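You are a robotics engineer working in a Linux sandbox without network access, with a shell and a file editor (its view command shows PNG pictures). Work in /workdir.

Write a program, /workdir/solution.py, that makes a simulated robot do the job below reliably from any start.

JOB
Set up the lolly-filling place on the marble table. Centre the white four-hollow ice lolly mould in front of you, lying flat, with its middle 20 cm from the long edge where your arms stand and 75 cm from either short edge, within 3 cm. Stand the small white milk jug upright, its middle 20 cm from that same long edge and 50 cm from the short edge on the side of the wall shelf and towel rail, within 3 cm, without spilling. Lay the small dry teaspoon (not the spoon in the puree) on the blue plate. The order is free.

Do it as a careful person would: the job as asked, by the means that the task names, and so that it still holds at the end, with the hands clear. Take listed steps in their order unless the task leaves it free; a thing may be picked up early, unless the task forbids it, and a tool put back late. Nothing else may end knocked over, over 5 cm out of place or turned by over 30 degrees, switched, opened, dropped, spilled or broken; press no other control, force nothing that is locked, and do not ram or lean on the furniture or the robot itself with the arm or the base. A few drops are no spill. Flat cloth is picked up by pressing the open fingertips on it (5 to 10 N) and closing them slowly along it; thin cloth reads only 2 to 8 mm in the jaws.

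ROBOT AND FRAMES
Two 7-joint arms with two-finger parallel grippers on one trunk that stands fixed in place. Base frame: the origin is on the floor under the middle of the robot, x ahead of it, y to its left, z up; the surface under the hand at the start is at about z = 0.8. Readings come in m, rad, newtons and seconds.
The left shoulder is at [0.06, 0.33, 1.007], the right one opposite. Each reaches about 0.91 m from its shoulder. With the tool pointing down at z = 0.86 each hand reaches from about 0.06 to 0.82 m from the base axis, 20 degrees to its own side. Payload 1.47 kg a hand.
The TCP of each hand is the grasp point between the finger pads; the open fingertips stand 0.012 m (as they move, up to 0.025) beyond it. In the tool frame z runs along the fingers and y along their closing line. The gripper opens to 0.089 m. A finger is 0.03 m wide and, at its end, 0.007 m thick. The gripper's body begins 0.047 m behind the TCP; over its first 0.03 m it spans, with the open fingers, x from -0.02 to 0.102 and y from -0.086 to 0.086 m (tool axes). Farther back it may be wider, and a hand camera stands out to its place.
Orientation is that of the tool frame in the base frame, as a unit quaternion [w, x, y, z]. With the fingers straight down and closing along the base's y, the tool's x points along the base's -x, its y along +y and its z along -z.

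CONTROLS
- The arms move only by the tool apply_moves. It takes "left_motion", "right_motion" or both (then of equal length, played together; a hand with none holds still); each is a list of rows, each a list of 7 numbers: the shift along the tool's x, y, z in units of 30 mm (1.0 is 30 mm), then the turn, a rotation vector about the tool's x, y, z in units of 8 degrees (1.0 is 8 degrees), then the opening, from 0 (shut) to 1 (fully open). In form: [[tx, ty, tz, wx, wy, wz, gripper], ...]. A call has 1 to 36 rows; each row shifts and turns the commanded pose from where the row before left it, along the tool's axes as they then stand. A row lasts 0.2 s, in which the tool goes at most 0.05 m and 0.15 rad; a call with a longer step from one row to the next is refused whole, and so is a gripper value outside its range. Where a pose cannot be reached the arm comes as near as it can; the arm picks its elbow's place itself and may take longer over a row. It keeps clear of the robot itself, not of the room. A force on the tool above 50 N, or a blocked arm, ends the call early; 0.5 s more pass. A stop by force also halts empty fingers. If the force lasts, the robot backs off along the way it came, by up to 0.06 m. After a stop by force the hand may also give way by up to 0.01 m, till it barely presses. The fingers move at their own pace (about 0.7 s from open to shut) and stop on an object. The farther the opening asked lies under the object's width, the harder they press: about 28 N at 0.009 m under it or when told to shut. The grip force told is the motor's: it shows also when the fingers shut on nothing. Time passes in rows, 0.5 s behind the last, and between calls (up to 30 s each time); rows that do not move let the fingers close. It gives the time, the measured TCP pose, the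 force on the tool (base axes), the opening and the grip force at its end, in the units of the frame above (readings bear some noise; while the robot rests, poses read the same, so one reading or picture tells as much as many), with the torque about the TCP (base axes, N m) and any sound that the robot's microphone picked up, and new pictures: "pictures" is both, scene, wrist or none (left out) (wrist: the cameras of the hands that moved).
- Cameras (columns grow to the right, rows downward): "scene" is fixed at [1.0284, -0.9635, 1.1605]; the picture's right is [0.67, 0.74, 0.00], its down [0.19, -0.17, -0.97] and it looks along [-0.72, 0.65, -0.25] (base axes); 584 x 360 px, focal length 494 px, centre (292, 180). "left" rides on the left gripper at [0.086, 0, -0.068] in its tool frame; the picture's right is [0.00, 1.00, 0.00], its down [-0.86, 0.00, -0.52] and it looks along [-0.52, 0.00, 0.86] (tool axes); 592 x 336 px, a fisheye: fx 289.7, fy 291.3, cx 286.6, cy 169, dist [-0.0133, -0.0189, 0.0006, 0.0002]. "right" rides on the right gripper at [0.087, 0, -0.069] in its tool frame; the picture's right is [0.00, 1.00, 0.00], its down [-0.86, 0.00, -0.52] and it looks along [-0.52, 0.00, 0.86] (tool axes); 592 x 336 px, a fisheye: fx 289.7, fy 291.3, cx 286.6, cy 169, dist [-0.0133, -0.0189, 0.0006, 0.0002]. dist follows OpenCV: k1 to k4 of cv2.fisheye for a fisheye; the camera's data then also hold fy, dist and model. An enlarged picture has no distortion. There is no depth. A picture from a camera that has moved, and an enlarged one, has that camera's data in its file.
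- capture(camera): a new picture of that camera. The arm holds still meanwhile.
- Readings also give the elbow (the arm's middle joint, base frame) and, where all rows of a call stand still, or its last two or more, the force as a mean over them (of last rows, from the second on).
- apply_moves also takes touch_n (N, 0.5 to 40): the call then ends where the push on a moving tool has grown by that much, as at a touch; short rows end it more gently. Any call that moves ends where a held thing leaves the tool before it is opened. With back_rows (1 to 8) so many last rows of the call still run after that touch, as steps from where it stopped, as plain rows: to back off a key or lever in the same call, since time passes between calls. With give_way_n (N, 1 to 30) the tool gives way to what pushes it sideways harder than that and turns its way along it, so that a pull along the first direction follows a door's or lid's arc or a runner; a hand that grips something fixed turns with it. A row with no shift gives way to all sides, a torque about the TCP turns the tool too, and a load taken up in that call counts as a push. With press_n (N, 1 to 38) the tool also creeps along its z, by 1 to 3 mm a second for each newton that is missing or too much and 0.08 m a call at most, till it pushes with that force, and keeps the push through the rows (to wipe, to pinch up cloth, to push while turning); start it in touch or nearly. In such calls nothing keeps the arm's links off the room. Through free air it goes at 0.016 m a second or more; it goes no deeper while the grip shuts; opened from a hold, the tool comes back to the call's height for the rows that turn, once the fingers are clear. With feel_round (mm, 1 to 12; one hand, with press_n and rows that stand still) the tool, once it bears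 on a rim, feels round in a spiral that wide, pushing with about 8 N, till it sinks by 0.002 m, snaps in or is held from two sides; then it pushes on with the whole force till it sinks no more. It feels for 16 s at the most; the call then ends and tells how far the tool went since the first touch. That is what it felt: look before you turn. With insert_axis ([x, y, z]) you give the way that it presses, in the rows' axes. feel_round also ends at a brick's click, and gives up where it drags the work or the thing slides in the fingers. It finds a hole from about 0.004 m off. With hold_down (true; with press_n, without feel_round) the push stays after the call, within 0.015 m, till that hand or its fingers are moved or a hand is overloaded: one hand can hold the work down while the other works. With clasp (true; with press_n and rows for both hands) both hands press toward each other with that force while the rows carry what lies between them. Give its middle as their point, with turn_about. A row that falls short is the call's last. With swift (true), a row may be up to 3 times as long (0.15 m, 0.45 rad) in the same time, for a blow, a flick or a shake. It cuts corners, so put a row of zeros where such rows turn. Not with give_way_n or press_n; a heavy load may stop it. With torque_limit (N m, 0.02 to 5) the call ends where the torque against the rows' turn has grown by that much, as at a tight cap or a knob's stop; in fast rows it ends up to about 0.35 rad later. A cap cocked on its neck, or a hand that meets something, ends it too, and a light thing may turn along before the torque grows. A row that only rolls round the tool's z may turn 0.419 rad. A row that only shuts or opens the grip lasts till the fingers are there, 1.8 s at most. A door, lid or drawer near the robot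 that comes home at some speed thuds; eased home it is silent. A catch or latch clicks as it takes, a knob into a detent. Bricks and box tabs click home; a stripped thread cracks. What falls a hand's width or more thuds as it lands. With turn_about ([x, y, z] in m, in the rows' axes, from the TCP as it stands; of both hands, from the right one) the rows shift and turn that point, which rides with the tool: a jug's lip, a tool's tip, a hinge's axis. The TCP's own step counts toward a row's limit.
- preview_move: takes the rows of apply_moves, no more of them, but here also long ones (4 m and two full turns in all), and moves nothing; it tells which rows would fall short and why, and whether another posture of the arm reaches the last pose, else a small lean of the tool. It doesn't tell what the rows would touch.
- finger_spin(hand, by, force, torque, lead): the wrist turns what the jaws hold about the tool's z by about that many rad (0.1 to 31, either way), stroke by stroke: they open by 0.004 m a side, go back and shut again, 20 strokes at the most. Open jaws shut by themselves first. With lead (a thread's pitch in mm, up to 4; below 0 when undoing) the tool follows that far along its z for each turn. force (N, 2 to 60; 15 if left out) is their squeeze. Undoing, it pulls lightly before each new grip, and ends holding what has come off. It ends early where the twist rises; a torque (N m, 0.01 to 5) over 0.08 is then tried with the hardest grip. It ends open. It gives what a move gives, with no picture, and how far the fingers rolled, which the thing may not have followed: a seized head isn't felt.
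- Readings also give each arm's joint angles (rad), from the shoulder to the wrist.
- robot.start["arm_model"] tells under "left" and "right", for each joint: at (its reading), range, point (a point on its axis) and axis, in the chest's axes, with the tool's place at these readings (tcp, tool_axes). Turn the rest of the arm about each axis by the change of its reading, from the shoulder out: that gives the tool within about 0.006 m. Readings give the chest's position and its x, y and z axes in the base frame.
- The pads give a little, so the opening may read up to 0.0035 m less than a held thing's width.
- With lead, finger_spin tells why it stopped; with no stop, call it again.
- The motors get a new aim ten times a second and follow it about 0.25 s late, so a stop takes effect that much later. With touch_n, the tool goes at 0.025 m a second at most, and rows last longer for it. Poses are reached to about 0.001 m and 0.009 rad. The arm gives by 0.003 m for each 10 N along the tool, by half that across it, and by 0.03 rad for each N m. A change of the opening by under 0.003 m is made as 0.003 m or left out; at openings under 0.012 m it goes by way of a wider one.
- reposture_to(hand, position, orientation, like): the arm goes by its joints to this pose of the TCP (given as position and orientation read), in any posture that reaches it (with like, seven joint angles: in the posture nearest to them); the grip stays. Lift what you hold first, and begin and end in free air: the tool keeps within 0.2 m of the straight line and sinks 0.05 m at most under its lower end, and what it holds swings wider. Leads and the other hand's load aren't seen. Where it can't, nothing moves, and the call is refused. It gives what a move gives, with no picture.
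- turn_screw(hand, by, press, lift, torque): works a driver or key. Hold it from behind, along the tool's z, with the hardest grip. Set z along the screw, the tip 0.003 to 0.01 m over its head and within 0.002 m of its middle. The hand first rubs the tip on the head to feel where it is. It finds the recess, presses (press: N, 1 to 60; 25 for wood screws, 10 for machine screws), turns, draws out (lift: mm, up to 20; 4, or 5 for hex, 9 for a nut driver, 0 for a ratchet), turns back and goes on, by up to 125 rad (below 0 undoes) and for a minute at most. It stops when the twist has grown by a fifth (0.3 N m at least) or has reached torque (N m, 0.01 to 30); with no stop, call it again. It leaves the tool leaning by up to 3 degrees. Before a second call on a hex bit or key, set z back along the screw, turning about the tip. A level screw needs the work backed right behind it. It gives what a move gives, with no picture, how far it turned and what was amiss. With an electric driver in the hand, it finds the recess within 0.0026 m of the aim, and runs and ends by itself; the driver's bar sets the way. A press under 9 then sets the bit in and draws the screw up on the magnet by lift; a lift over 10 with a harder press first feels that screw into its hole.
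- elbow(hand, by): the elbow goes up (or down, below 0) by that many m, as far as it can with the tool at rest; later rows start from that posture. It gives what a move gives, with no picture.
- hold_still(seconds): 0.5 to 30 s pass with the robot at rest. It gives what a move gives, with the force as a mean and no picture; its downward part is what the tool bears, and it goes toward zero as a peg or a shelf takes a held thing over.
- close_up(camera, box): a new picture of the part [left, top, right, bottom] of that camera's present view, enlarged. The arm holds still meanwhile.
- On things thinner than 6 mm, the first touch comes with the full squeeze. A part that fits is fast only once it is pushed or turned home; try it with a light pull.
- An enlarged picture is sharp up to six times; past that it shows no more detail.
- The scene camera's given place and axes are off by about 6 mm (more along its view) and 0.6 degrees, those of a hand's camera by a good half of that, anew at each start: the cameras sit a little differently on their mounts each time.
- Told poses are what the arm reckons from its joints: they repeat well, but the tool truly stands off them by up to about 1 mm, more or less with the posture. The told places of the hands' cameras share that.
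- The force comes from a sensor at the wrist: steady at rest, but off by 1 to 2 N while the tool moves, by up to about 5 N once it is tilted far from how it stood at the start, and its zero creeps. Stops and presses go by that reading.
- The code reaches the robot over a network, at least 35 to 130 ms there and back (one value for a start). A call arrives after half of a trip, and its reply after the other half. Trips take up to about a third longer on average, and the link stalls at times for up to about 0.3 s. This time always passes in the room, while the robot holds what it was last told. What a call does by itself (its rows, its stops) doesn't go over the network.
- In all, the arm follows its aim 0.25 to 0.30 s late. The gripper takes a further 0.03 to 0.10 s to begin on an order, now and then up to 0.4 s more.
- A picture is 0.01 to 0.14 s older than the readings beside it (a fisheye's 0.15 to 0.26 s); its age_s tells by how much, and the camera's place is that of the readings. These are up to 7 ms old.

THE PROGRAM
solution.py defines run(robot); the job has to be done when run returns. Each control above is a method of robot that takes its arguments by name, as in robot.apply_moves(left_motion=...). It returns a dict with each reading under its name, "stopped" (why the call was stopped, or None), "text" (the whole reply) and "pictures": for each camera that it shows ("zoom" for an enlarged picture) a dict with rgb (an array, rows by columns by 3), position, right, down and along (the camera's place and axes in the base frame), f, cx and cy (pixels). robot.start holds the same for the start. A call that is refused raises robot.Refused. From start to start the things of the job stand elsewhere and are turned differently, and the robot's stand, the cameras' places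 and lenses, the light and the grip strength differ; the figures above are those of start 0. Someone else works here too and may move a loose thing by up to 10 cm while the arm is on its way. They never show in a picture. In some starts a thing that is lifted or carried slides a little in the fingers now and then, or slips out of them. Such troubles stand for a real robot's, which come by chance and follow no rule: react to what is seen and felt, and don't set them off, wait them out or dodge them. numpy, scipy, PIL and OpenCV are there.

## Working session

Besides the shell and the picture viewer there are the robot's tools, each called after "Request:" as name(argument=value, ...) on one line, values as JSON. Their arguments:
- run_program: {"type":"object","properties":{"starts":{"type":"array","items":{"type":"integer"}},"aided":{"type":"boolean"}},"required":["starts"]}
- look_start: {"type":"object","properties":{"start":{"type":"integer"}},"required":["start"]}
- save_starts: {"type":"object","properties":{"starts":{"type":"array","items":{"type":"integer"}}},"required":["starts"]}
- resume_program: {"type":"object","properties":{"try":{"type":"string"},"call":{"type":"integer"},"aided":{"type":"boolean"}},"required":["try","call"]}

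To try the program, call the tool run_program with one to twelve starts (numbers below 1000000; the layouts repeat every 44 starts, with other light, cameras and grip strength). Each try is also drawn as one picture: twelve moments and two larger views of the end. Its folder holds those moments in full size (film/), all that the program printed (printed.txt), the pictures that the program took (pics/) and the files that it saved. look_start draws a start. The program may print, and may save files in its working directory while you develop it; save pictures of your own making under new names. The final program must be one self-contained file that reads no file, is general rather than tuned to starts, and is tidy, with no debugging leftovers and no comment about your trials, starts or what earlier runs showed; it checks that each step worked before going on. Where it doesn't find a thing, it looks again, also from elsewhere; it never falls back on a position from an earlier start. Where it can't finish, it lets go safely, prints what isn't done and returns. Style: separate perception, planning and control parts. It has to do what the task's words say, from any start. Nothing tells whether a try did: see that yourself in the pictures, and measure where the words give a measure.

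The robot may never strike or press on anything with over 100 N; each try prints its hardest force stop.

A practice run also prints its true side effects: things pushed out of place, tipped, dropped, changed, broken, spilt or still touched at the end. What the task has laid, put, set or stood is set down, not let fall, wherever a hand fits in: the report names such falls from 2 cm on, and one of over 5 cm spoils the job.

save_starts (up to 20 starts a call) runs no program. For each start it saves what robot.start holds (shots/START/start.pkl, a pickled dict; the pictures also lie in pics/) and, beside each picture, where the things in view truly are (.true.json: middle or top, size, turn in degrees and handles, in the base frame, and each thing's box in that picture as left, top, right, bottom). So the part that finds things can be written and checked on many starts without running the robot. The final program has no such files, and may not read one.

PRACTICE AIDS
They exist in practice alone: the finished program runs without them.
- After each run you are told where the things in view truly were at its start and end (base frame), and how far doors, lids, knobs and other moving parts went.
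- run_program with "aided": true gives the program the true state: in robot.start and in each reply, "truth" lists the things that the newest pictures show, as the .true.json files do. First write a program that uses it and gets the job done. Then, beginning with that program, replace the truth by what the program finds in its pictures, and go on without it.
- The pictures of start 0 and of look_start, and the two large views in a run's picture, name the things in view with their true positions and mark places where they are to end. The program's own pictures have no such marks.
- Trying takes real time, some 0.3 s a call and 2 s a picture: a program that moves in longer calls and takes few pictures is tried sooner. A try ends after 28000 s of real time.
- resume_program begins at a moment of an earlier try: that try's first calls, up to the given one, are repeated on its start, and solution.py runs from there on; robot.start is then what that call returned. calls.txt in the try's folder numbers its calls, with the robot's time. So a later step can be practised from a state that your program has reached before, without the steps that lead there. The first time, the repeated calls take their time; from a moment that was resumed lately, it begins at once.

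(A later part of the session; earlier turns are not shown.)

```bash
cd /workdir; ls; ls src dev runs; wc -l src/*.py; cat dev/build.sh
```

```text
dev
final.py
m_a.png
m_b.png
pics
runs
shots
solution.py
src
start0
summ.py
summ2.py
v.png
dev:
base.py
build.sh
cache.py
cam.py
data.py
e1.py
e2.py
e3.py
e4.py
f.sh
final_v15.py.txt
mont.py
moves.py
pics.py
score.py
show.py
stats.py
t1.py
t10.py
t11.py
t12.py
t13.py
t14.py
t15.py
t16.py
t17.py
t18.py
t19.py
t2.py
t20.py
t3.py
t4.py
t5.py
t6.py
t7.py
t8.py
t9.py
tail.py
x_lean.py
x_mould.py
x_perturb.py
x_resurvey.py
x_rim.py
x_shift.py

runs:
003_start0
004_start0
005_start1
005_start10
005_start2
005_start23
005_start28
005_start5
006_start12
006_start13
006_start21
006_start3
006_start6
006_start7
007_start3
008_start5
009_start0
009_start10
009_start12
009_start2
009_start21
009_start23
010_start1
010_start10
010_start13
010_start4
010_start6
010_start7
010_start8
010_start9
011_start4
011_start8
012_start6
012_start8
013_start11
013_start14
013_start15
013_start16
013_start17
013_start18
013_start19
013_start20
013_start22
013_start24
013_start25
013_start26
014_start45
014_start46
014_start54
014_start65
014_start74
014_start75
015_start49
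015_start50
015_start57
015_start67
015_start89
015_start98
016_start98
017_start44
017_start51
017_start58
017_start60
018_start58
019_start51
020_start47
020_start52
020_start56
020_start62
020_start68
020_start70

src:
a_head.py
b_shapes.py
c_perc.py
d_map.py
e_scene.py
f_plan.py
g_control.py
h_job.py
  121 src/a_head.py
  103 src/b_shapes.py
  218 src/c_perc.py
   73 src/d_map.py
  116 src/e_scene.py
  379 src/f_plan.py
  181 src/g_control.py
  172 src/h_job.py
 1363 total
cd /workdir
python3 - <<'PY'
import glob
parts=[open(f).read().strip('\n') for f in sorted(glob.glob('src/[a-h]_*.py'))]
open('final.py','w').write('\n\n\n'.join(parts)+'\n')
PY
cp final.py solution.py; for f in "$@"; do cat dev/$f.py >> solution.py; done; python3 -c "import ast;ast.parse(open('solution.py').read())"; wc -l solution.py
```

```bash
cd /workdir; cat src/a_*.py src/b_*.py src/c_*.py
```

```text
"""Set up the lolly-filling place: centre the mould, stand the jug, lay the teaspoon on the plate.

Parts: geometry and the things' shapes, perception (hand cameras), planning (grasps and routes),
control (arm moves and grips), and the job that ties them together.
Units are metres, radians and newtons, in the base frame; a "height" counts from the table top.
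"""
import itertools
from collections import Counter
from contextlib import suppress
from dataclasses import dataclass, field, replace

import cv2
import numpy as np
from scipy import fft, ndimage, optimize, sparse
from scipy.sparse.csgraph import dijkstra
from scipy.spatial.transform import Rotation

# ======================================================================================
# Geometry
# ======================================================================================

TABLE_Z = 0.80
TABLE_LENGTH = 1.50
WORK_DEPTH = 0.80   # how far from the near edge the table is mapped
ARM_REACH = 0.91
SIDES = {"right": -1, "left": 1}


def wrap(angle):
    return (angle + np.pi) % (2 * np.pi) - np.pi


def unit(angle):
    return np.array([np.cos(angle), np.sin(angle)])


def turned(points, angle):
    """Plane points or vectors, turned about the origin."""
    c, s = np.cos(angle), np.sin(angle)
    return np.asarray(points) @ np.array([[c, s], [-s, c]])


def norm(vector):
    return float(np.linalg.norm(vector))


def shoulder(side):
    return np.array([0.06, 0.33 * SIDES[side], 1.007])


def fingertip_reach(opening):
    """How far the fingertips stand beyond the TCP; the fingers swing on a parallelogram."""
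    return np.sqrt(0.055 ** 2 - (opening / 2 - 0.009) ** 2) - 0.030


@dataclass(frozen=True)
class Place:
    """Where a thing lies on the table: its origin and the direction of its own x axis."""
    xy: np.ndarray
    yaw: float

    def point(self, local):
        return self.xy + turned(local, self.yaw)

    def local(self, xy):
        return turned(xy - self.xy, -self.yaw)

    def agrees(self, other, along, across, turn):
        x, y = self.local(other.xy)
        return abs(x) < along and abs(y) < across and abs(wrap(other.yaw - self.yaw)) < turn


@dataclass(frozen=True)
class Pose:
    """A tool pose. heading: the side that the camera is on; lean: the way and angle that the
    fingers point off the vertical."""
    p: np.ndarray
    heading: float
    lean: np.ndarray = field(default_factory=lambda: np.zeros(2))

    @property
    def axes(self):
        tilt = Rotation.from_rotvec([self.lean[1], -self.lean[0], 0.0]).as_matrix()
        c, s = unit(self.heading)
        return tilt @ np.array([[c, s, 0.0], [s, -c, 0.0], [0.0, 0.0, -1.0]])

    @staticmethod
    def from_reading(position, quaternion):
        axes = Rotation.from_quat([*quaternion[1:], quaternion[0]]).as_matrix()
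        fingers = axes[:, 2]
        sine = norm(fingers[:2])
        lean = fingers[:2] / max(sine, 1e-9) * np.arctan2(sine, -fingers[2])
        side = Rotation.from_rotvec([-lean[1], lean[0], 0.0]).apply(axes[:, 0])
        return Pose(np.array(position, float), float(np.arctan2(side[1], side[0])), lean)

    def raised(self, by):
        return replace(self, p=self.p + [0.0, 0.0, by])

    def carried(self, source, target):
        """The pose that this one becomes when a held thing goes from one place to another."""
        turn = target.yaw - source.yaw
        xy = target.xy + turned(self.p[:2] - source.xy, turn)
        return Pose(np.r_[xy, self.p[2]], self.heading + turn, turned(self.lean, turn))


class Grid:
    """A raster over the table; rows run along x, columns along y."""

    def __init__(self, low, high, cell):
        self.low, self.cell = np.array(low, float), cell
        steps = [np.arange(a, b, cell, dtype=np.float32) for a, b in zip(low, high)]
        self.xy = np.stack(np.meshgrid(*steps, indexing="ij"), -1)
        self.shape = self.xy.shape[:2]

    def index(self, xy):
        return (np.asarray(xy) - self.low) / self.cell

    def sample(self, image, xy, order=1):
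        at = np.moveaxis(self.index(xy), -1, 0)
        return ndimage.map_coordinates(image, at, order=order)


# ======================================================================================
# The things' shapes
# ======================================================================================

def curve(corners, height, weight=1.0):
    """An edge that a camera sees from above: (height, points, normal angles, weights)."""
    corners = np.array(corners, float)
    run = np.r_[0, np.cumsum(np.linalg.norm(np.diff(corners, axis=0), axis=1))]
    at = np.linspace(0, run[-1], int(run[-1] / 0.0015) + 2)
    points = np.stack([np.interp(at, run, corners[:, k]) for k in (0, 1)], 1)
    step = np.diff(points, axis=0)
    return (height, (points[1:] + points[:-1]) / 2, np.arctan2(step[:, 0], -step[:, 1]),
            np.full(len(step), weight))


def mirrored(half):
    """The closed outline of a shape that is symmetric about its x axis."""
    half = np.array(half, float)
    return np.vstack([half, half[::-1] * [1, -1], half[:1]])


def ellipse(centre, a, b):
    return centre + unit(np.linspace(0, 2 * np.pi, 73)).T * [a, b]


def box_points(x0, x1, y0, y1, step=0.008):
    xs, ys = (np.linspace(a, b, int(np.ceil((b - a) / step)) + 1) for a, b in ((x0, x1), (y0, y1)))
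    return np.array(list(itertools.product(xs, ys)))


def disc_points(radius):
    inner = box_points(-radius, radius, -radius, radius)
    return np.vstack([inner[np.hypot(*inner.T) < radius], ellipse((0, 0), radius, radius)[::2]])


@dataclass(frozen=True, eq=False)
class Shape:
    """What is known of a thing, in its own frame. Each is symmetric about its x axis."""
    name: str
    edges: list             # curves that it is recognised by
    footprint: np.ndarray   # points that it covers
    height: float
    middle: float = 0.0           # x of the middle of its outline
    channels: tuple = ("grey",)   # the picture channels that show its edges
    tint: float = 0.0             # how much bluer it is than the marble
    telltale: tuple = None        # the one of its edges that look-alikes lack
    round: bool = False

    @property
    def radius(self):
        return float(np.hypot(*self.footprint.T).max())


def mould_shape():
    """Origin in the middle of the block, x along the hollows and away from the stick tabs."""
    hollow = mirrored([(0.044, 0.003), (0.042, 0.010), (0.037, 0.0155), (0.030, 0.0188),
                       (0.015, 0.021), (0.0, 0.022), (-0.020, 0.0226), (-0.030, 0.0218),
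                       (-0.037, 0.0185), (-0.0405, 0.012), (-0.0415, 0.003)])
    outline = [(0.048, 0.0), (0.048, 0.110), (0.046, 0.116), (0.040, 0.118), (-0.040, 0.118),
               (-0.046, 0.116), (-0.048, 0.110)]
    for y in (0.09, 0.03):
        outline += [(-0.048, y + 0.01), (-0.0437, y + 0.009), (-0.0437, y - 0.009), (-0.048, y - 0.01)]
    edges = [curve(mirrored(outline), 0.026)]
    for y in (-0.09, -0.03, 0.03, 0.09):
        edges += [curve(hollow + [0, y], 0.026), curve(ellipse((-0.076, y), 0.007, 0.0075), 0.020, 2)]
    footprint = np.vstack([box_points(-0.049, 0.049, -0.12, 0.12), box_points(-0.085, -0.055, -0.098, 0.098)])
    return Shape("mould", edges, footprint, 0.026, middle=-0.020)


def jug_shape():
    """Origin on the body's axis, x toward the handle."""
    angles = np.radians(np.arange(-180, 181, 5))
    radius = np.interp(np.abs(angles), np.radians([0, 135, 157, 170, 180]), [0.031, 0.031, 0.0328, 0.0365, 0.0386])
    edges = [curve((unit(angles) * (radius - wall)).T, 0.099, weight) for wall, weight in ((0, 1), (0.0035, 0.6))]
    for y in (-0.0058, 0.0058):
        edges += [curve([(0.036, y), (0.060, y)], 0.082, 1.5), curve([(0.060, y), (0.072, y)], 0.070, 1.5)]
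    footprint = np.vstack([disc_points(0.038), box_points(0.04, 0.077, -0.006, 0.006)])
    return Shape("jug", edges, footprint, 0.10, middle=0.019)


def spoon_shape():
    """Origin half way along, x toward the bowl."""
    bowl = curve(ellipse((0.048, 0), 0.022, 0.0143), 0.011, 1.5)
    edges = [bowl]
    for side in (-1, 1):
        edges += [curve([(0.025, 0.0028 * side), (0.015, 0.0018 * side), (-0.015, 0.0033 * side)], 0.011),
                  curve([(-0.015, 0.0033 * side), (-0.060, 0.0046 * side), (-0.067, 0.004 * side),
                         (-0.070, 0.0)], 0.004),
                  curve([(0.018, 0.013 * side), (-0.070, 0.014 * side)], 0.004, -0.5),
                  curve([(-0.078, 0.004 * side), (-0.110, 0.004 * side)], 0.004, -1.0),
                  curve([(0.078, 0.004 * side), (0.110, 0.004 * side)], 0.004, -1.0)]
    footprint = np.vstack([box_points(-0.07, 0.02, -0.004, 0.004), box_points(0.028, 0.07, -0.014, 0.014)])
    return Shape("teaspoon", edges, footprint, 0.014, channels=("grey", "blue"), telltale=bowl)


def plate_shape():
    edges = [curve(ellipse((0, 0), 0.099, 0.099), 0.019)]
    return Shape("plate", edges, disc_points(0.1), 0.02, channels=("blue",), tint=0.2, round=True)


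MOULD, JUG, SPOON, PLATE = mould_shape(), jug_shape(), spoon_shape(), plate_shape()


# ======================================================================================
# Perception
# ======================================================================================

def blur(image, sigma):
    if np.iscomplexobj(image):
        return blur(image.real, sigma) + 1j * blur(image.imag, sigma)
    return cv2.GaussianBlur(np.ascontiguousarray(image, np.float32), (0, 0), sigma)


class View:
    """One picture of a hand's fisheye camera, with the hand's own fingers masked out."""

    def __init__(self, picture, side, pose, opening, mount):
        self.side = side
        self.told_position = np.array(picture["position"])
        self.told_axes = np.array([picture[k] for k in ("right", "down", "along")])
        self.correct(mount)
        self.focal = np.array([picture["f"], picture["fy"]], np.float32)
        self.centre = np.array([picture["cx"], picture["cy"]], np.float32)
        self.distortion = [float(k) for k in picture["dist"]]
        log = np.log(picture["rgb"].astype(np.float32) + 12)
        red, green, blue = np.moveaxis(log, -1, 0)
        self.channels = {"grey": log.mean(-1), "blue": blur(blue - (red + green) / 2, 0.8),
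                         "warm": blur(red - blue, 0.8)}
        self.usable = self._usable_pixels(pose, opening)

    def correct(self, mount):
        """Allow for the camera's shift and turn on its mount, both in its own axes."""
        self.position = (self.told_position + mount[:3] @ self.told_axes).astype(np.float32)
        self.axes = (Rotation.from_rotvec(mount[3:]).as_matrix().T @ self.told_axes).astype(np.float32)

    def project(self, points):
        local = (np.asarray(points, np.float32) - self.position) @ self.axes.T
        radius = np.hypot(local[..., 0], local[..., 1]) + 1e-9
        angle = np.arctan2(radius, local[..., 2])
        k, square = self.distortion, angle * angle
        bent = angle * (1 + square * (k[0] + square * (k[1] + square * (k[2] + square * k[3]))))
        return local[..., :2] * (bent / radius)[..., None] * self.focal + self.centre

    def values(self, channel, xy, height):
        """The channel's values at those of the points that the picture shows."""
        pixels = self.project(np.c_[xy, np.full(len(xy), TABLE_Z + height)])[None]
        shown = cv2.remap(self.usable, pixels, None, cv2.INTER_NEAREST) > 0
        return cv2.remap(self.channels[channel], pixels, None, cv2.INTER_LINEAR)[shown]

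    def _usable_pixels(self, pose, opening):
        rows, columns = self.channels["grey"].shape
        mask = np.zeros((rows, columns), np.uint8)
        cv2.circle(mask, tuple(int(c) for c in self.centre), int(0.98 * self.focal[0]), 1, -1)
        mask[:2] = mask[-2:] = mask[:, :2] = mask[:, -2:] = 0
        half, tip = opening / 2, fingertip_reach(opening)
        for sign in (-1, 1):
            finger = [(x, sign * y, z) for x in (-0.018, 0.018) for y, z in (
                (half - 0.003, tip + 0.003), (half + 0.011, tip + 0.003),
                (half - 0.003, tip - 0.06), (half + 0.024, tip - 0.05))]
            links = [(x, sign * y, z) for x in (-0.02, 0.021) for y, z in (
                (half, tip - 0.045), (half + 0.030, tip - 0.045), (0.0, -0.06), (half + 0.035, -0.07))]
            for part in (finger, links):
                pixels = self.project(pose.p + np.array(part) @ pose.axes.T)
                cv2.fillConvexPoly(mask, cv2.convexHull(pixels.astype(np.int32)), 0)
        return mask.astype(np.float32)

    def rectify(self, channel, grid, height):
        """The picture laid onto a level plane, and how far each cell of it can be trusted."""
        points = np.dstack([grid.xy, np.full(grid.shape, TABLE_Z + height, np.float32)])
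        pixels = self.project(points)
        image = cv2.remap(self.channels[channel], pixels, None, cv2.INTER_LINEAR, borderMode=cv2.BORDER_REPLICATE)
        usable = cv2.erode(cv2.remap(self.usable, pixels, None, cv2.INTER_NEAREST), np.ones((5, 5), np.uint8))
        ray = points - self.position
        pixel_size = (ray * ray).sum(-1) / (np.abs(ray[..., 2]) * self.focal[0] + 1e-6)
        return image, usable / (1 + (pixel_size / max(0.003, grid.cell)) ** 4)


def gradient(image):
    smooth = blur(image, 0.7)
    return cv2.Sobel(smooth, cv2.CV_32F, 0, 1) + 1j * cv2.Sobel(smooth, cv2.CV_32F, 1, 0)


def edge_field(views, channels, grid, height):
    """Edges at one height, averaged over the views, as complex numbers with twice the normal's
    angle (light-to-dark and dark-to-light count alike); and which cells were seen."""
    total, trust = np.zeros(grid.shape, np.complex64), np.zeros(grid.shape, np.float32)
    for view, channel in itertools.product(views, channels):
        image, weight = view.rectify(channel, grid, height)
        if weight.max() < 0.1:
            continue
        slope = gradient(image)
        if channel == "grey":
            slope = slope - blur(slope, 2.5)
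        size = np.abs(slope)
        grain = 4 * np.median(size[weight > 0.05]) + 1e-3
        total += weight * slope ** 2 / (size ** 2 + grain ** 2)
        trust += weight
    return total / np.maximum(trust, 0.1), np.minimum(trust / 0.1, 1)


class Matcher:
    """Fits a shape's edges to what some views show of a part of the table."""

    def __init__(self, shape, views, grid, floor=0.0):
        self.shape, self.grid = shape, grid
        self.fields, self.layers = {}, []
        for height in sorted({edge[0] for edge in shape.edges}):
            level = [edge[1:] for edge in shape.edges if edge[0] == height]
            points, normals, weights = map(np.concatenate, zip(*level))
            edges, seen = self.fields[height] = edge_field(views, shape.channels, grid, height + floor)
            self.layers.append((points, weights * np.exp(-2j * normals), np.maximum(weights, 0), edges, seen))
        self.weight = sum(layer[2].sum() for layer in self.layers)

    def _fraction(self, found, seen):
        return found / np.maximum(seen, 0.7 * self.weight)

    def score(self, place):
        found = visible = 0.0
        for points, template, wanted, edges, seen in self.layers:
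            at = place.point(points)
            found += (self.grid.sample(edges, at) * template * np.exp(-2j * place.yaw)).real.sum()
            visible += self.grid.sample(seen, at) @ wanted
        return float(self._fraction(found, visible))

    def ceiling(self, place):
        """The most that a match can be trusted, by its telltale edge; hidden parts of that count half."""
        if self.shape.telltale is None:
            return 1.0
        height, points, normals, _ = self.shape.telltale
        edges, seen = (self.grid.sample(image, place.point(points)) for image in self.fields[height])
        return 0.1 + float(np.mean((edges * np.exp(-2j * (normals + place.yaw))).real + 0.33 * (1 - seen)))

    def scan(self):
        """The best score and yaw for each cell, from correlations at all yaws."""
        size = [fft.next_fast_len(n) for n in self.grid.shape]
        spectra = [(fft.fft2(blur(edges, 0.8), size), fft.fft2(seen, size)) for *_, edges, seen in self.layers]
        best, best_yaw = np.full(size, -1.0), np.zeros(size)
        for yaw in [0.0] if self.shape.round else np.radians(np.arange(0, 360, 4)):
            found = visible = 0
            for (points, template, wanted, _, _), (edges, seen) in zip(self.layers, spectra):
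                kernel, cover = np.zeros(size, np.complex64), np.zeros(size, np.float32)
                at = tuple(np.rint(-turned(points, yaw) / self.grid.cell).astype(int).T)
                np.add.at(kernel, at, template * np.exp(-2j * yaw))
                np.add.at(cover, at, wanted)
                found, visible = found + edges * fft.fft2(kernel), visible + seen * fft.fft2(cover)
            score = self._fraction(fft.ifft2(found).real, fft.ifft2(visible).real)
            best_yaw[score > best] = yaw
            best = np.maximum(best, score)
        rows, columns = self.grid.shape
        return best[:rows, :columns], best_yaw[:rows, :columns]

    def refine(self, place):
        def as_place(v):
            return Place(place.xy + v[:2] * 0.002, wrap(place.yaw + v[2] * 0.03))
        fit = optimize.minimize(lambda v: -self.score(as_place(v)), np.zeros(3), method="Nelder-Mead",
                                options={"initial_simplex": np.vstack([np.zeros(3), np.eye(3)]),
                                         "xatol": 0.05, "fatol": 1e-3})
        return -fit.fun, as_place(fit.x)

    def candidates(self, allowed, count=4):
        """The best few (score, place) among the allowed cells, best first."""
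        score, yaws = self.scan()
        score = np.where(allowed, score, -1.0)
        found = []
        for _ in range(count):
            cell = np.unravel_index(score.argmax(), score.shape)
            xy = self.grid.xy[cell].astype(float)
            found.append(max((self.refine(Place(xy, yaws[cell] + flip)) for flip in (0, np.pi)), key=lambda c: c[0]))
            score[np.linalg.norm(self.grid.xy - xy, axis=-1) < 0.02] = -1.0
        return sorted(found, key=lambda c: -c[0])


def veining(view, grid, sigma):
    """The marble's pattern in a view, and a weight that leaves out things and their shadows."""
    image, weight = view.rectify("grey", grid, 0.0)
    size = np.abs(gradient(image))
    strong = size > 5 * np.median(size[weight > 0.05])
    weight = weight * (cv2.dilate(strong.astype(np.uint8), np.ones((7, 7), np.uint8)) == 0)
    bare = (weight > 0.02).astype(np.float32)
    fine, coarse = (blur(image * bare, s) / (blur(bare, s) + 1e-3) for s in (sigma, 3 * sigma))
    return fine - coarse, weight * cv2.erode(bare, np.ones((5, 5), np.uint8))


def pattern_shift(view, xy, slope):
    """How the pattern's value at these cells changes with each of the six mount errors."""
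    ray = np.c_[xy, np.full(len(xy), TABLE_Z)] - view.position
    pull = np.c_[slope.real, slope.imag, -(slope.real * ray[:, 0] + slope.imag * ray[:, 1]) / ray[:, 2]]
    return np.c_[pull @ view.axes.T, np.cross(ray, pull) @ view.axes.T]


def calibrate_mounts(views, grid, on_table):
    """Each hand camera's mount error: the one that makes the marble's pattern agree in all views."""
    sides = list(SIDES)
    mounts = np.zeros(12)
    prior = np.tile([0.004] * 3 + [0.007] * 3, 2) ** -2.0
    for sigma in (2.5, 2.5, 2.5, 1.5, 1.5, 1.0, 1.0, 1.0):
        patterns = [veining(view, grid, sigma) for view in views]
        normal, pull, spread, count = np.zeros((12, 12)), np.zeros(12), 0.0, 0.0
        for i, j in itertools.combinations(range(len(views)), 2):
            weight = patterns[i][1] * patterns[j][1] * on_table
            both = weight > 0.1
            if both.sum() < 500:
                continue
            slope = gradient((patterns[i][0] + patterns[j][0]) / 2)[both] / (8 * grid.cell)
            misfit = (patterns[i][0] - patterns[j][0])[both]
            weight = weight[both] / (1 + (misfit / (2 * np.median(np.abs(misfit)))) ** 2)
            change = np.zeros((len(misfit), 12))
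            for k, sign in ((i, 1), (j, -1)):
                first = 6 * sides.index(views[k].side)
                change[:, first:first + 6] += sign * pattern_shift(views[k], grid.xy[both], slope)
            normal += change.T @ (change * weight[:, None])
            pull += change.T @ (misfit * weight)
            spread += weight @ misfit ** 2
            count += weight.sum()
        noise = 200 * spread / count
        mounts += np.linalg.solve(normal / noise + np.diag(prior), pull / noise - prior * mounts)
        for view in views:
            view.correct(mounts.reshape(2, 6)[sides.index(view.side)])
    return dict(zip(sides, mounts.reshape(2, 6)))
```

```bash
cd /workdir; cat src/d_*.py src/e_*.py
```

```text
def find_table(views):
    """The middle of the near long edge and the table's yaw, and how clearly its edges showed."""
    grid = Grid((-0.1, -1.2), (1.1, 1.2), 0.004)
    total, trust = np.zeros(grid.shape, np.complex64), np.zeros(grid.shape, np.float32)
    for view in views:
        (grey, weight), (warm, _) = (view.rectify(channel, grid, 0.0) for channel in ("grey", "warm"))
        slope = gradient(grey - 2 * warm)
        total += weight * slope / np.sqrt(np.abs(slope) ** 2 + 1)
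        trust += weight
    inward = total / np.maximum(trust, 0.1)
    along, across = np.linspace(-0.49, 0.49, 75) * TABLE_LENGTH, np.linspace(0.03, 0.6, 30)
    edges = [(np.c_[0 * along, along], np.array([1, 0]))] + [
        (np.c_[across, 0 * across + side * TABLE_LENGTH / 2], np.array([0, -side])) for side in (-1, 1)]

    def clarity(image, edge, xy, yaw):
        points, normal = (turned(part, yaw) for part in edge)
        return (grid.sample(image, xy[..., None, :] + points) * complex(normal[0], -normal[1])).real.mean(-1)

    soft = blur(inward, 2.5)
    middles = Grid((0.05, -0.35), (0.5, 0.35), 0.01).xy.reshape(-1, 2)
    yaws = np.radians(np.arange(-15, 16))
    scores = np.array([sum(clarity(soft, edge, middles, yaw) for edge in edges) for yaw in yaws])
    k, cell = np.unravel_index(scores.argmax(), scores.shape)

    offsets, fits = np.arange(-0.025, 0.0255, 0.001), []
    for yaw in yaws[k] + np.radians(np.arange(-1.2, 1.25, 0.1)):
        profiles = np.array([clarity(inward, edge, middles[cell] + np.outer(offsets, turned(edge[1], yaw)), yaw)
                             for edge in edges])
        near, right, left = offsets[profiles.argmax(1)]
        fits.append((profiles.max(1), Place(middles[cell] + turned((near, (right - left) / 2), yaw), yaw)))
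    peaks, table = max(fits, key=lambda fit: fit[0] @ (2, 1, 1))
    return table, float(peaks.min())


def measure_heights(views, grid, on_table):
    """How high things stand over each cell. Each view's edges are put at the lowest level at
    which the other views agree with them; edges that several views put at one spot count."""
    levels = np.arange(0.0, 0.16, 0.005)
    best = np.zeros((len(views), *grid.shape), np.float32)
    best_level = np.zeros((len(views), *grid.shape), int)

    def along_rays(view, height):
        foot = view.position[:2]
        return foot + (grid.xy - foot) * (1 - height / (view.position[2] - TABLE_Z)).astype(np.float32)

    for k, height in enumerate(levels):
        slopes, weights = [], []
        for view in views:
            image, weight = view.rectify("grey", grid, height)
            slope = gradient(image)
            grain = 4 * np.median(np.abs(slope[weight > 0.05])) if weight.max() > 0.1 else 1.0
            slopes.append(weight * slope / np.sqrt(np.abs(slope) ** 2 + grain ** 2))
            weights.append(weight)
        total, trust = sum(slopes), sum(weights)
        for n, view in enumerate(views):
            others = (total - slopes[n]) / (trust - weights[n] + 0.3)
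            agreement = blur((slopes[n] * np.conj(others)).real / np.maximum(weights[n], 0.3), 1.5)
            at = grid.index(along_rays(view, height))[..., ::-1].astype(np.float32)
            agreement = cv2.remap(agreement, at, None, cv2.INTER_LINEAR) * (1 - 1.5 * height)
            best_level[n][agreement > best[n]] = k
            best[n] = np.maximum(best[n], agreement)

    votes = np.zeros((len(levels), *grid.shape), np.float32)
    for n, view in enumerate(views):
        sure = (best[n] > 0.2) & on_table
        spots = along_rays(view, levels[best_level[n]][..., None])[sure]
        cells = np.clip(np.rint(grid.index(spots)).astype(int), 0, np.array(grid.shape) - 1)
        own = np.zeros(votes.shape, bool)
        own[best_level[n][sure], cells[:, 0], cells[:, 1]] = True
        votes += ndimage.binary_dilation(own)
    solid = ndimage.uniform_filter(votes, (1, 3, 3)) > 1.6
    return ndimage.median_filter(np.where(solid, levels[:, None, None] - levels[1], 0.0).max(0).clip(0), 3)

SURE_MATCH = 0.50     # the score from which one close picture settles where a thing is
LIKELY_MATCH = 0.33   # the same for several pictures from different sides


class Scene:
    """What is known of the table: its frame, where the job's things are, how high the rest stands."""

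    def __init__(self, table):
        self.table = table
        self.places, self.scores, self.floors = {}, {}, {}
        self.grid = self._table_grid(0.004, 0.06)
        self.clutter = np.zeros(self.grid.shape)

    def _table_grid(self, cell, border):
        corners = self.table.point(box_points(0, WORK_DEPTH, -TABLE_LENGTH / 2, TABLE_LENGTH / 2, 2.0))
        return Grid(corners.min(0) - border, corners.max(0) + border, cell)

    def on_table(self, xy, margin=0.0):
        x, y = np.moveaxis(self.table.local(xy), -1, 0)
        return (x > margin) & (x < WORK_DEPTH) & (np.abs(y) < TABLE_LENGTH / 2 - margin)

    def calibrate(self, views):
        grid = self._table_grid(0.003, 0.0)
        return calibrate_mounts(views, grid, self.on_table(grid.xy, 0.01))

    def take_stock(self, views):
        """Find the job's things anywhere within reach, and map everything else on the table."""
        self.clutter = measure_heights(views, self.grid, self.on_table(self.grid.xy, 0.02))
        self.places = {}
        grid = self._table_grid(0.0025, 0.1)
        distance = np.min([np.linalg.norm(grid.xy - shoulder(side)[:2], axis=-1) for side in SIDES], axis=0)
        allowed = self.on_table(grid.xy, 0.03) & (distance < ARM_REACH)
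        for shape in (PLATE, MOULD, JUG, SPOON):
            if self._pick_match(shape, views, grid, allowed, LIKELY_MATCH):
                self._unclutter(shape)

    def _unclutter(self, shape):
        """Take a thing off the clutter map, with the low traces and specks that its shadow leaves."""
        self.clutter[self.cover(shape, 0.025) & (self.clutter < shape.height + 0.02)] = 0.0
        patches, _ = ndimage.label(self.clutter > 0)
        speck = (np.bincount(patches.ravel())[patches] < 80) & (self.clutter < 0.03)
        low = ndimage.maximum_filter(self.clutter, 5) < 0.012
        self.clutter[self.cover(shape, 0.08) & (speck | low)] = 0.0

    def find_near(self, shape, views, least, radius=0.14):
        """Find a thing again around its last place; tells whether it was found."""
        return self._pick_match(shape, views, *self._window(shape, radius), least)

    def is_unmoved(self, shape, view):
        """Whether a picture from just above a thing still shows it at its place."""
        grid, allowed = self._window(shape, 0.13)
        matcher = Matcher(shape, [view], grid, self.floors[shape])
        score, place = matcher.refine(self.places[shape])
        rival, _ = matcher.candidates(allowed, 2)[0]
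        convincing = score > max(rival - 0.1, 0.4 * self.scores[shape])
        return convincing and self.places[shape].agrees(place, 0.02, 0.006, 0.15)

    def _window(self, shape, radius):
        centre = self.places[shape].xy
        size = radius + shape.radius + 0.04
        grid = Grid(centre - size, centre + size, 0.002)
        return grid, (np.linalg.norm(grid.xy - centre, axis=-1) < radius) & self.on_table(grid.xy, 0.02)

    def _possible_floors(self, shape):
        """The heights that a thing may lie at, likeliest first; the teaspoon may have come down on a rim."""
        if shape is not SPOON:
            return (0.0,)
        on_plate = ({SPOON, PLATE} <= set(self.places)
                    and norm(self.places[SPOON].xy - self.places[PLATE].xy) < PLATE.radius)
        return (0.007, 0.0, 0.014) if on_plate else (0.0, 0.007, 0.014)

    def _pick_match(self, shape, views, grid, allowed, least):
        """Note the candidate whose edges, colour and spot fit best, if they fit well enough."""
        candidates = []
        for rank, floor in enumerate(self._possible_floors(shape)):
            matcher = Matcher(shape, views, grid, floor)
            for score, place in matcher.candidates(allowed, 6):
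                doubt = self._colour_misfit(shape, views, place) + 0.2 * self._share_taken(shape, place) + 0.015 * rank
                candidates.append((min(score, matcher.ceiling(place)) - doubt, place, floor))
            best = max(candidates, key=lambda candidate: candidate[0])
            if best[0] >= SURE_MATCH:
                break
        if best[0] >= least:
            self.scores[shape], self.places[shape], self.floors[shape] = best
        return best[0] >= least

    def _share_taken(self, shape, place):
        """How much of a place the mould or the jug already takes up; their rims can mimic a handle."""
        taken = np.any([self.cover(other) for other in (MOULD, JUG) if other is not shape], axis=0)
        return self.grid.sample(taken.astype(float), place.point(shape.footprint), 0).mean()

    def _colour_misfit(self, shape, views, place):
        bare = self.on_table(self.grid.xy, 0.02) & ~self.cover(PLATE, 0.02) & (self.clutter == 0)
        bare = self.grid.xy[bare][::20]
        misfits = [0.0]
        for view in views:
            marble = view.values("blue", bare, 0.0)
            own = view.values("blue", place.point(shape.footprint), 0.7 * shape.height)
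            if len(marble) > 20:
                misfits += list(np.abs(own - np.median(marble) - shape.tint))
        return max(np.mean(misfits) - 0.2, 0.0) * 2

    def cover(self, shape, margin=0.0):
        """The cells under a thing, or within a margin of it."""
        if shape not in self.places:
            return np.zeros(self.grid.shape, bool)
        free = np.ones(self.grid.shape, np.uint8)
        cells = np.rint(self.grid.index(self.places[shape].point(shape.footprint))).astype(int)
        free[tuple(np.clip(cells, 0, np.array(self.grid.shape) - 1).T)] = 0
        return cv2.distanceTransform(free, cv2.DIST_L2, 5) * self.grid.cell < margin + 0.006

    def heights(self, *without):
        """How high things stand over each cell, leaving out the given ones."""
        others = [self.cover(shape) * shape.height for shape in self.places if shape not in without]
        return np.max([self.clutter, *others], axis=0)
```

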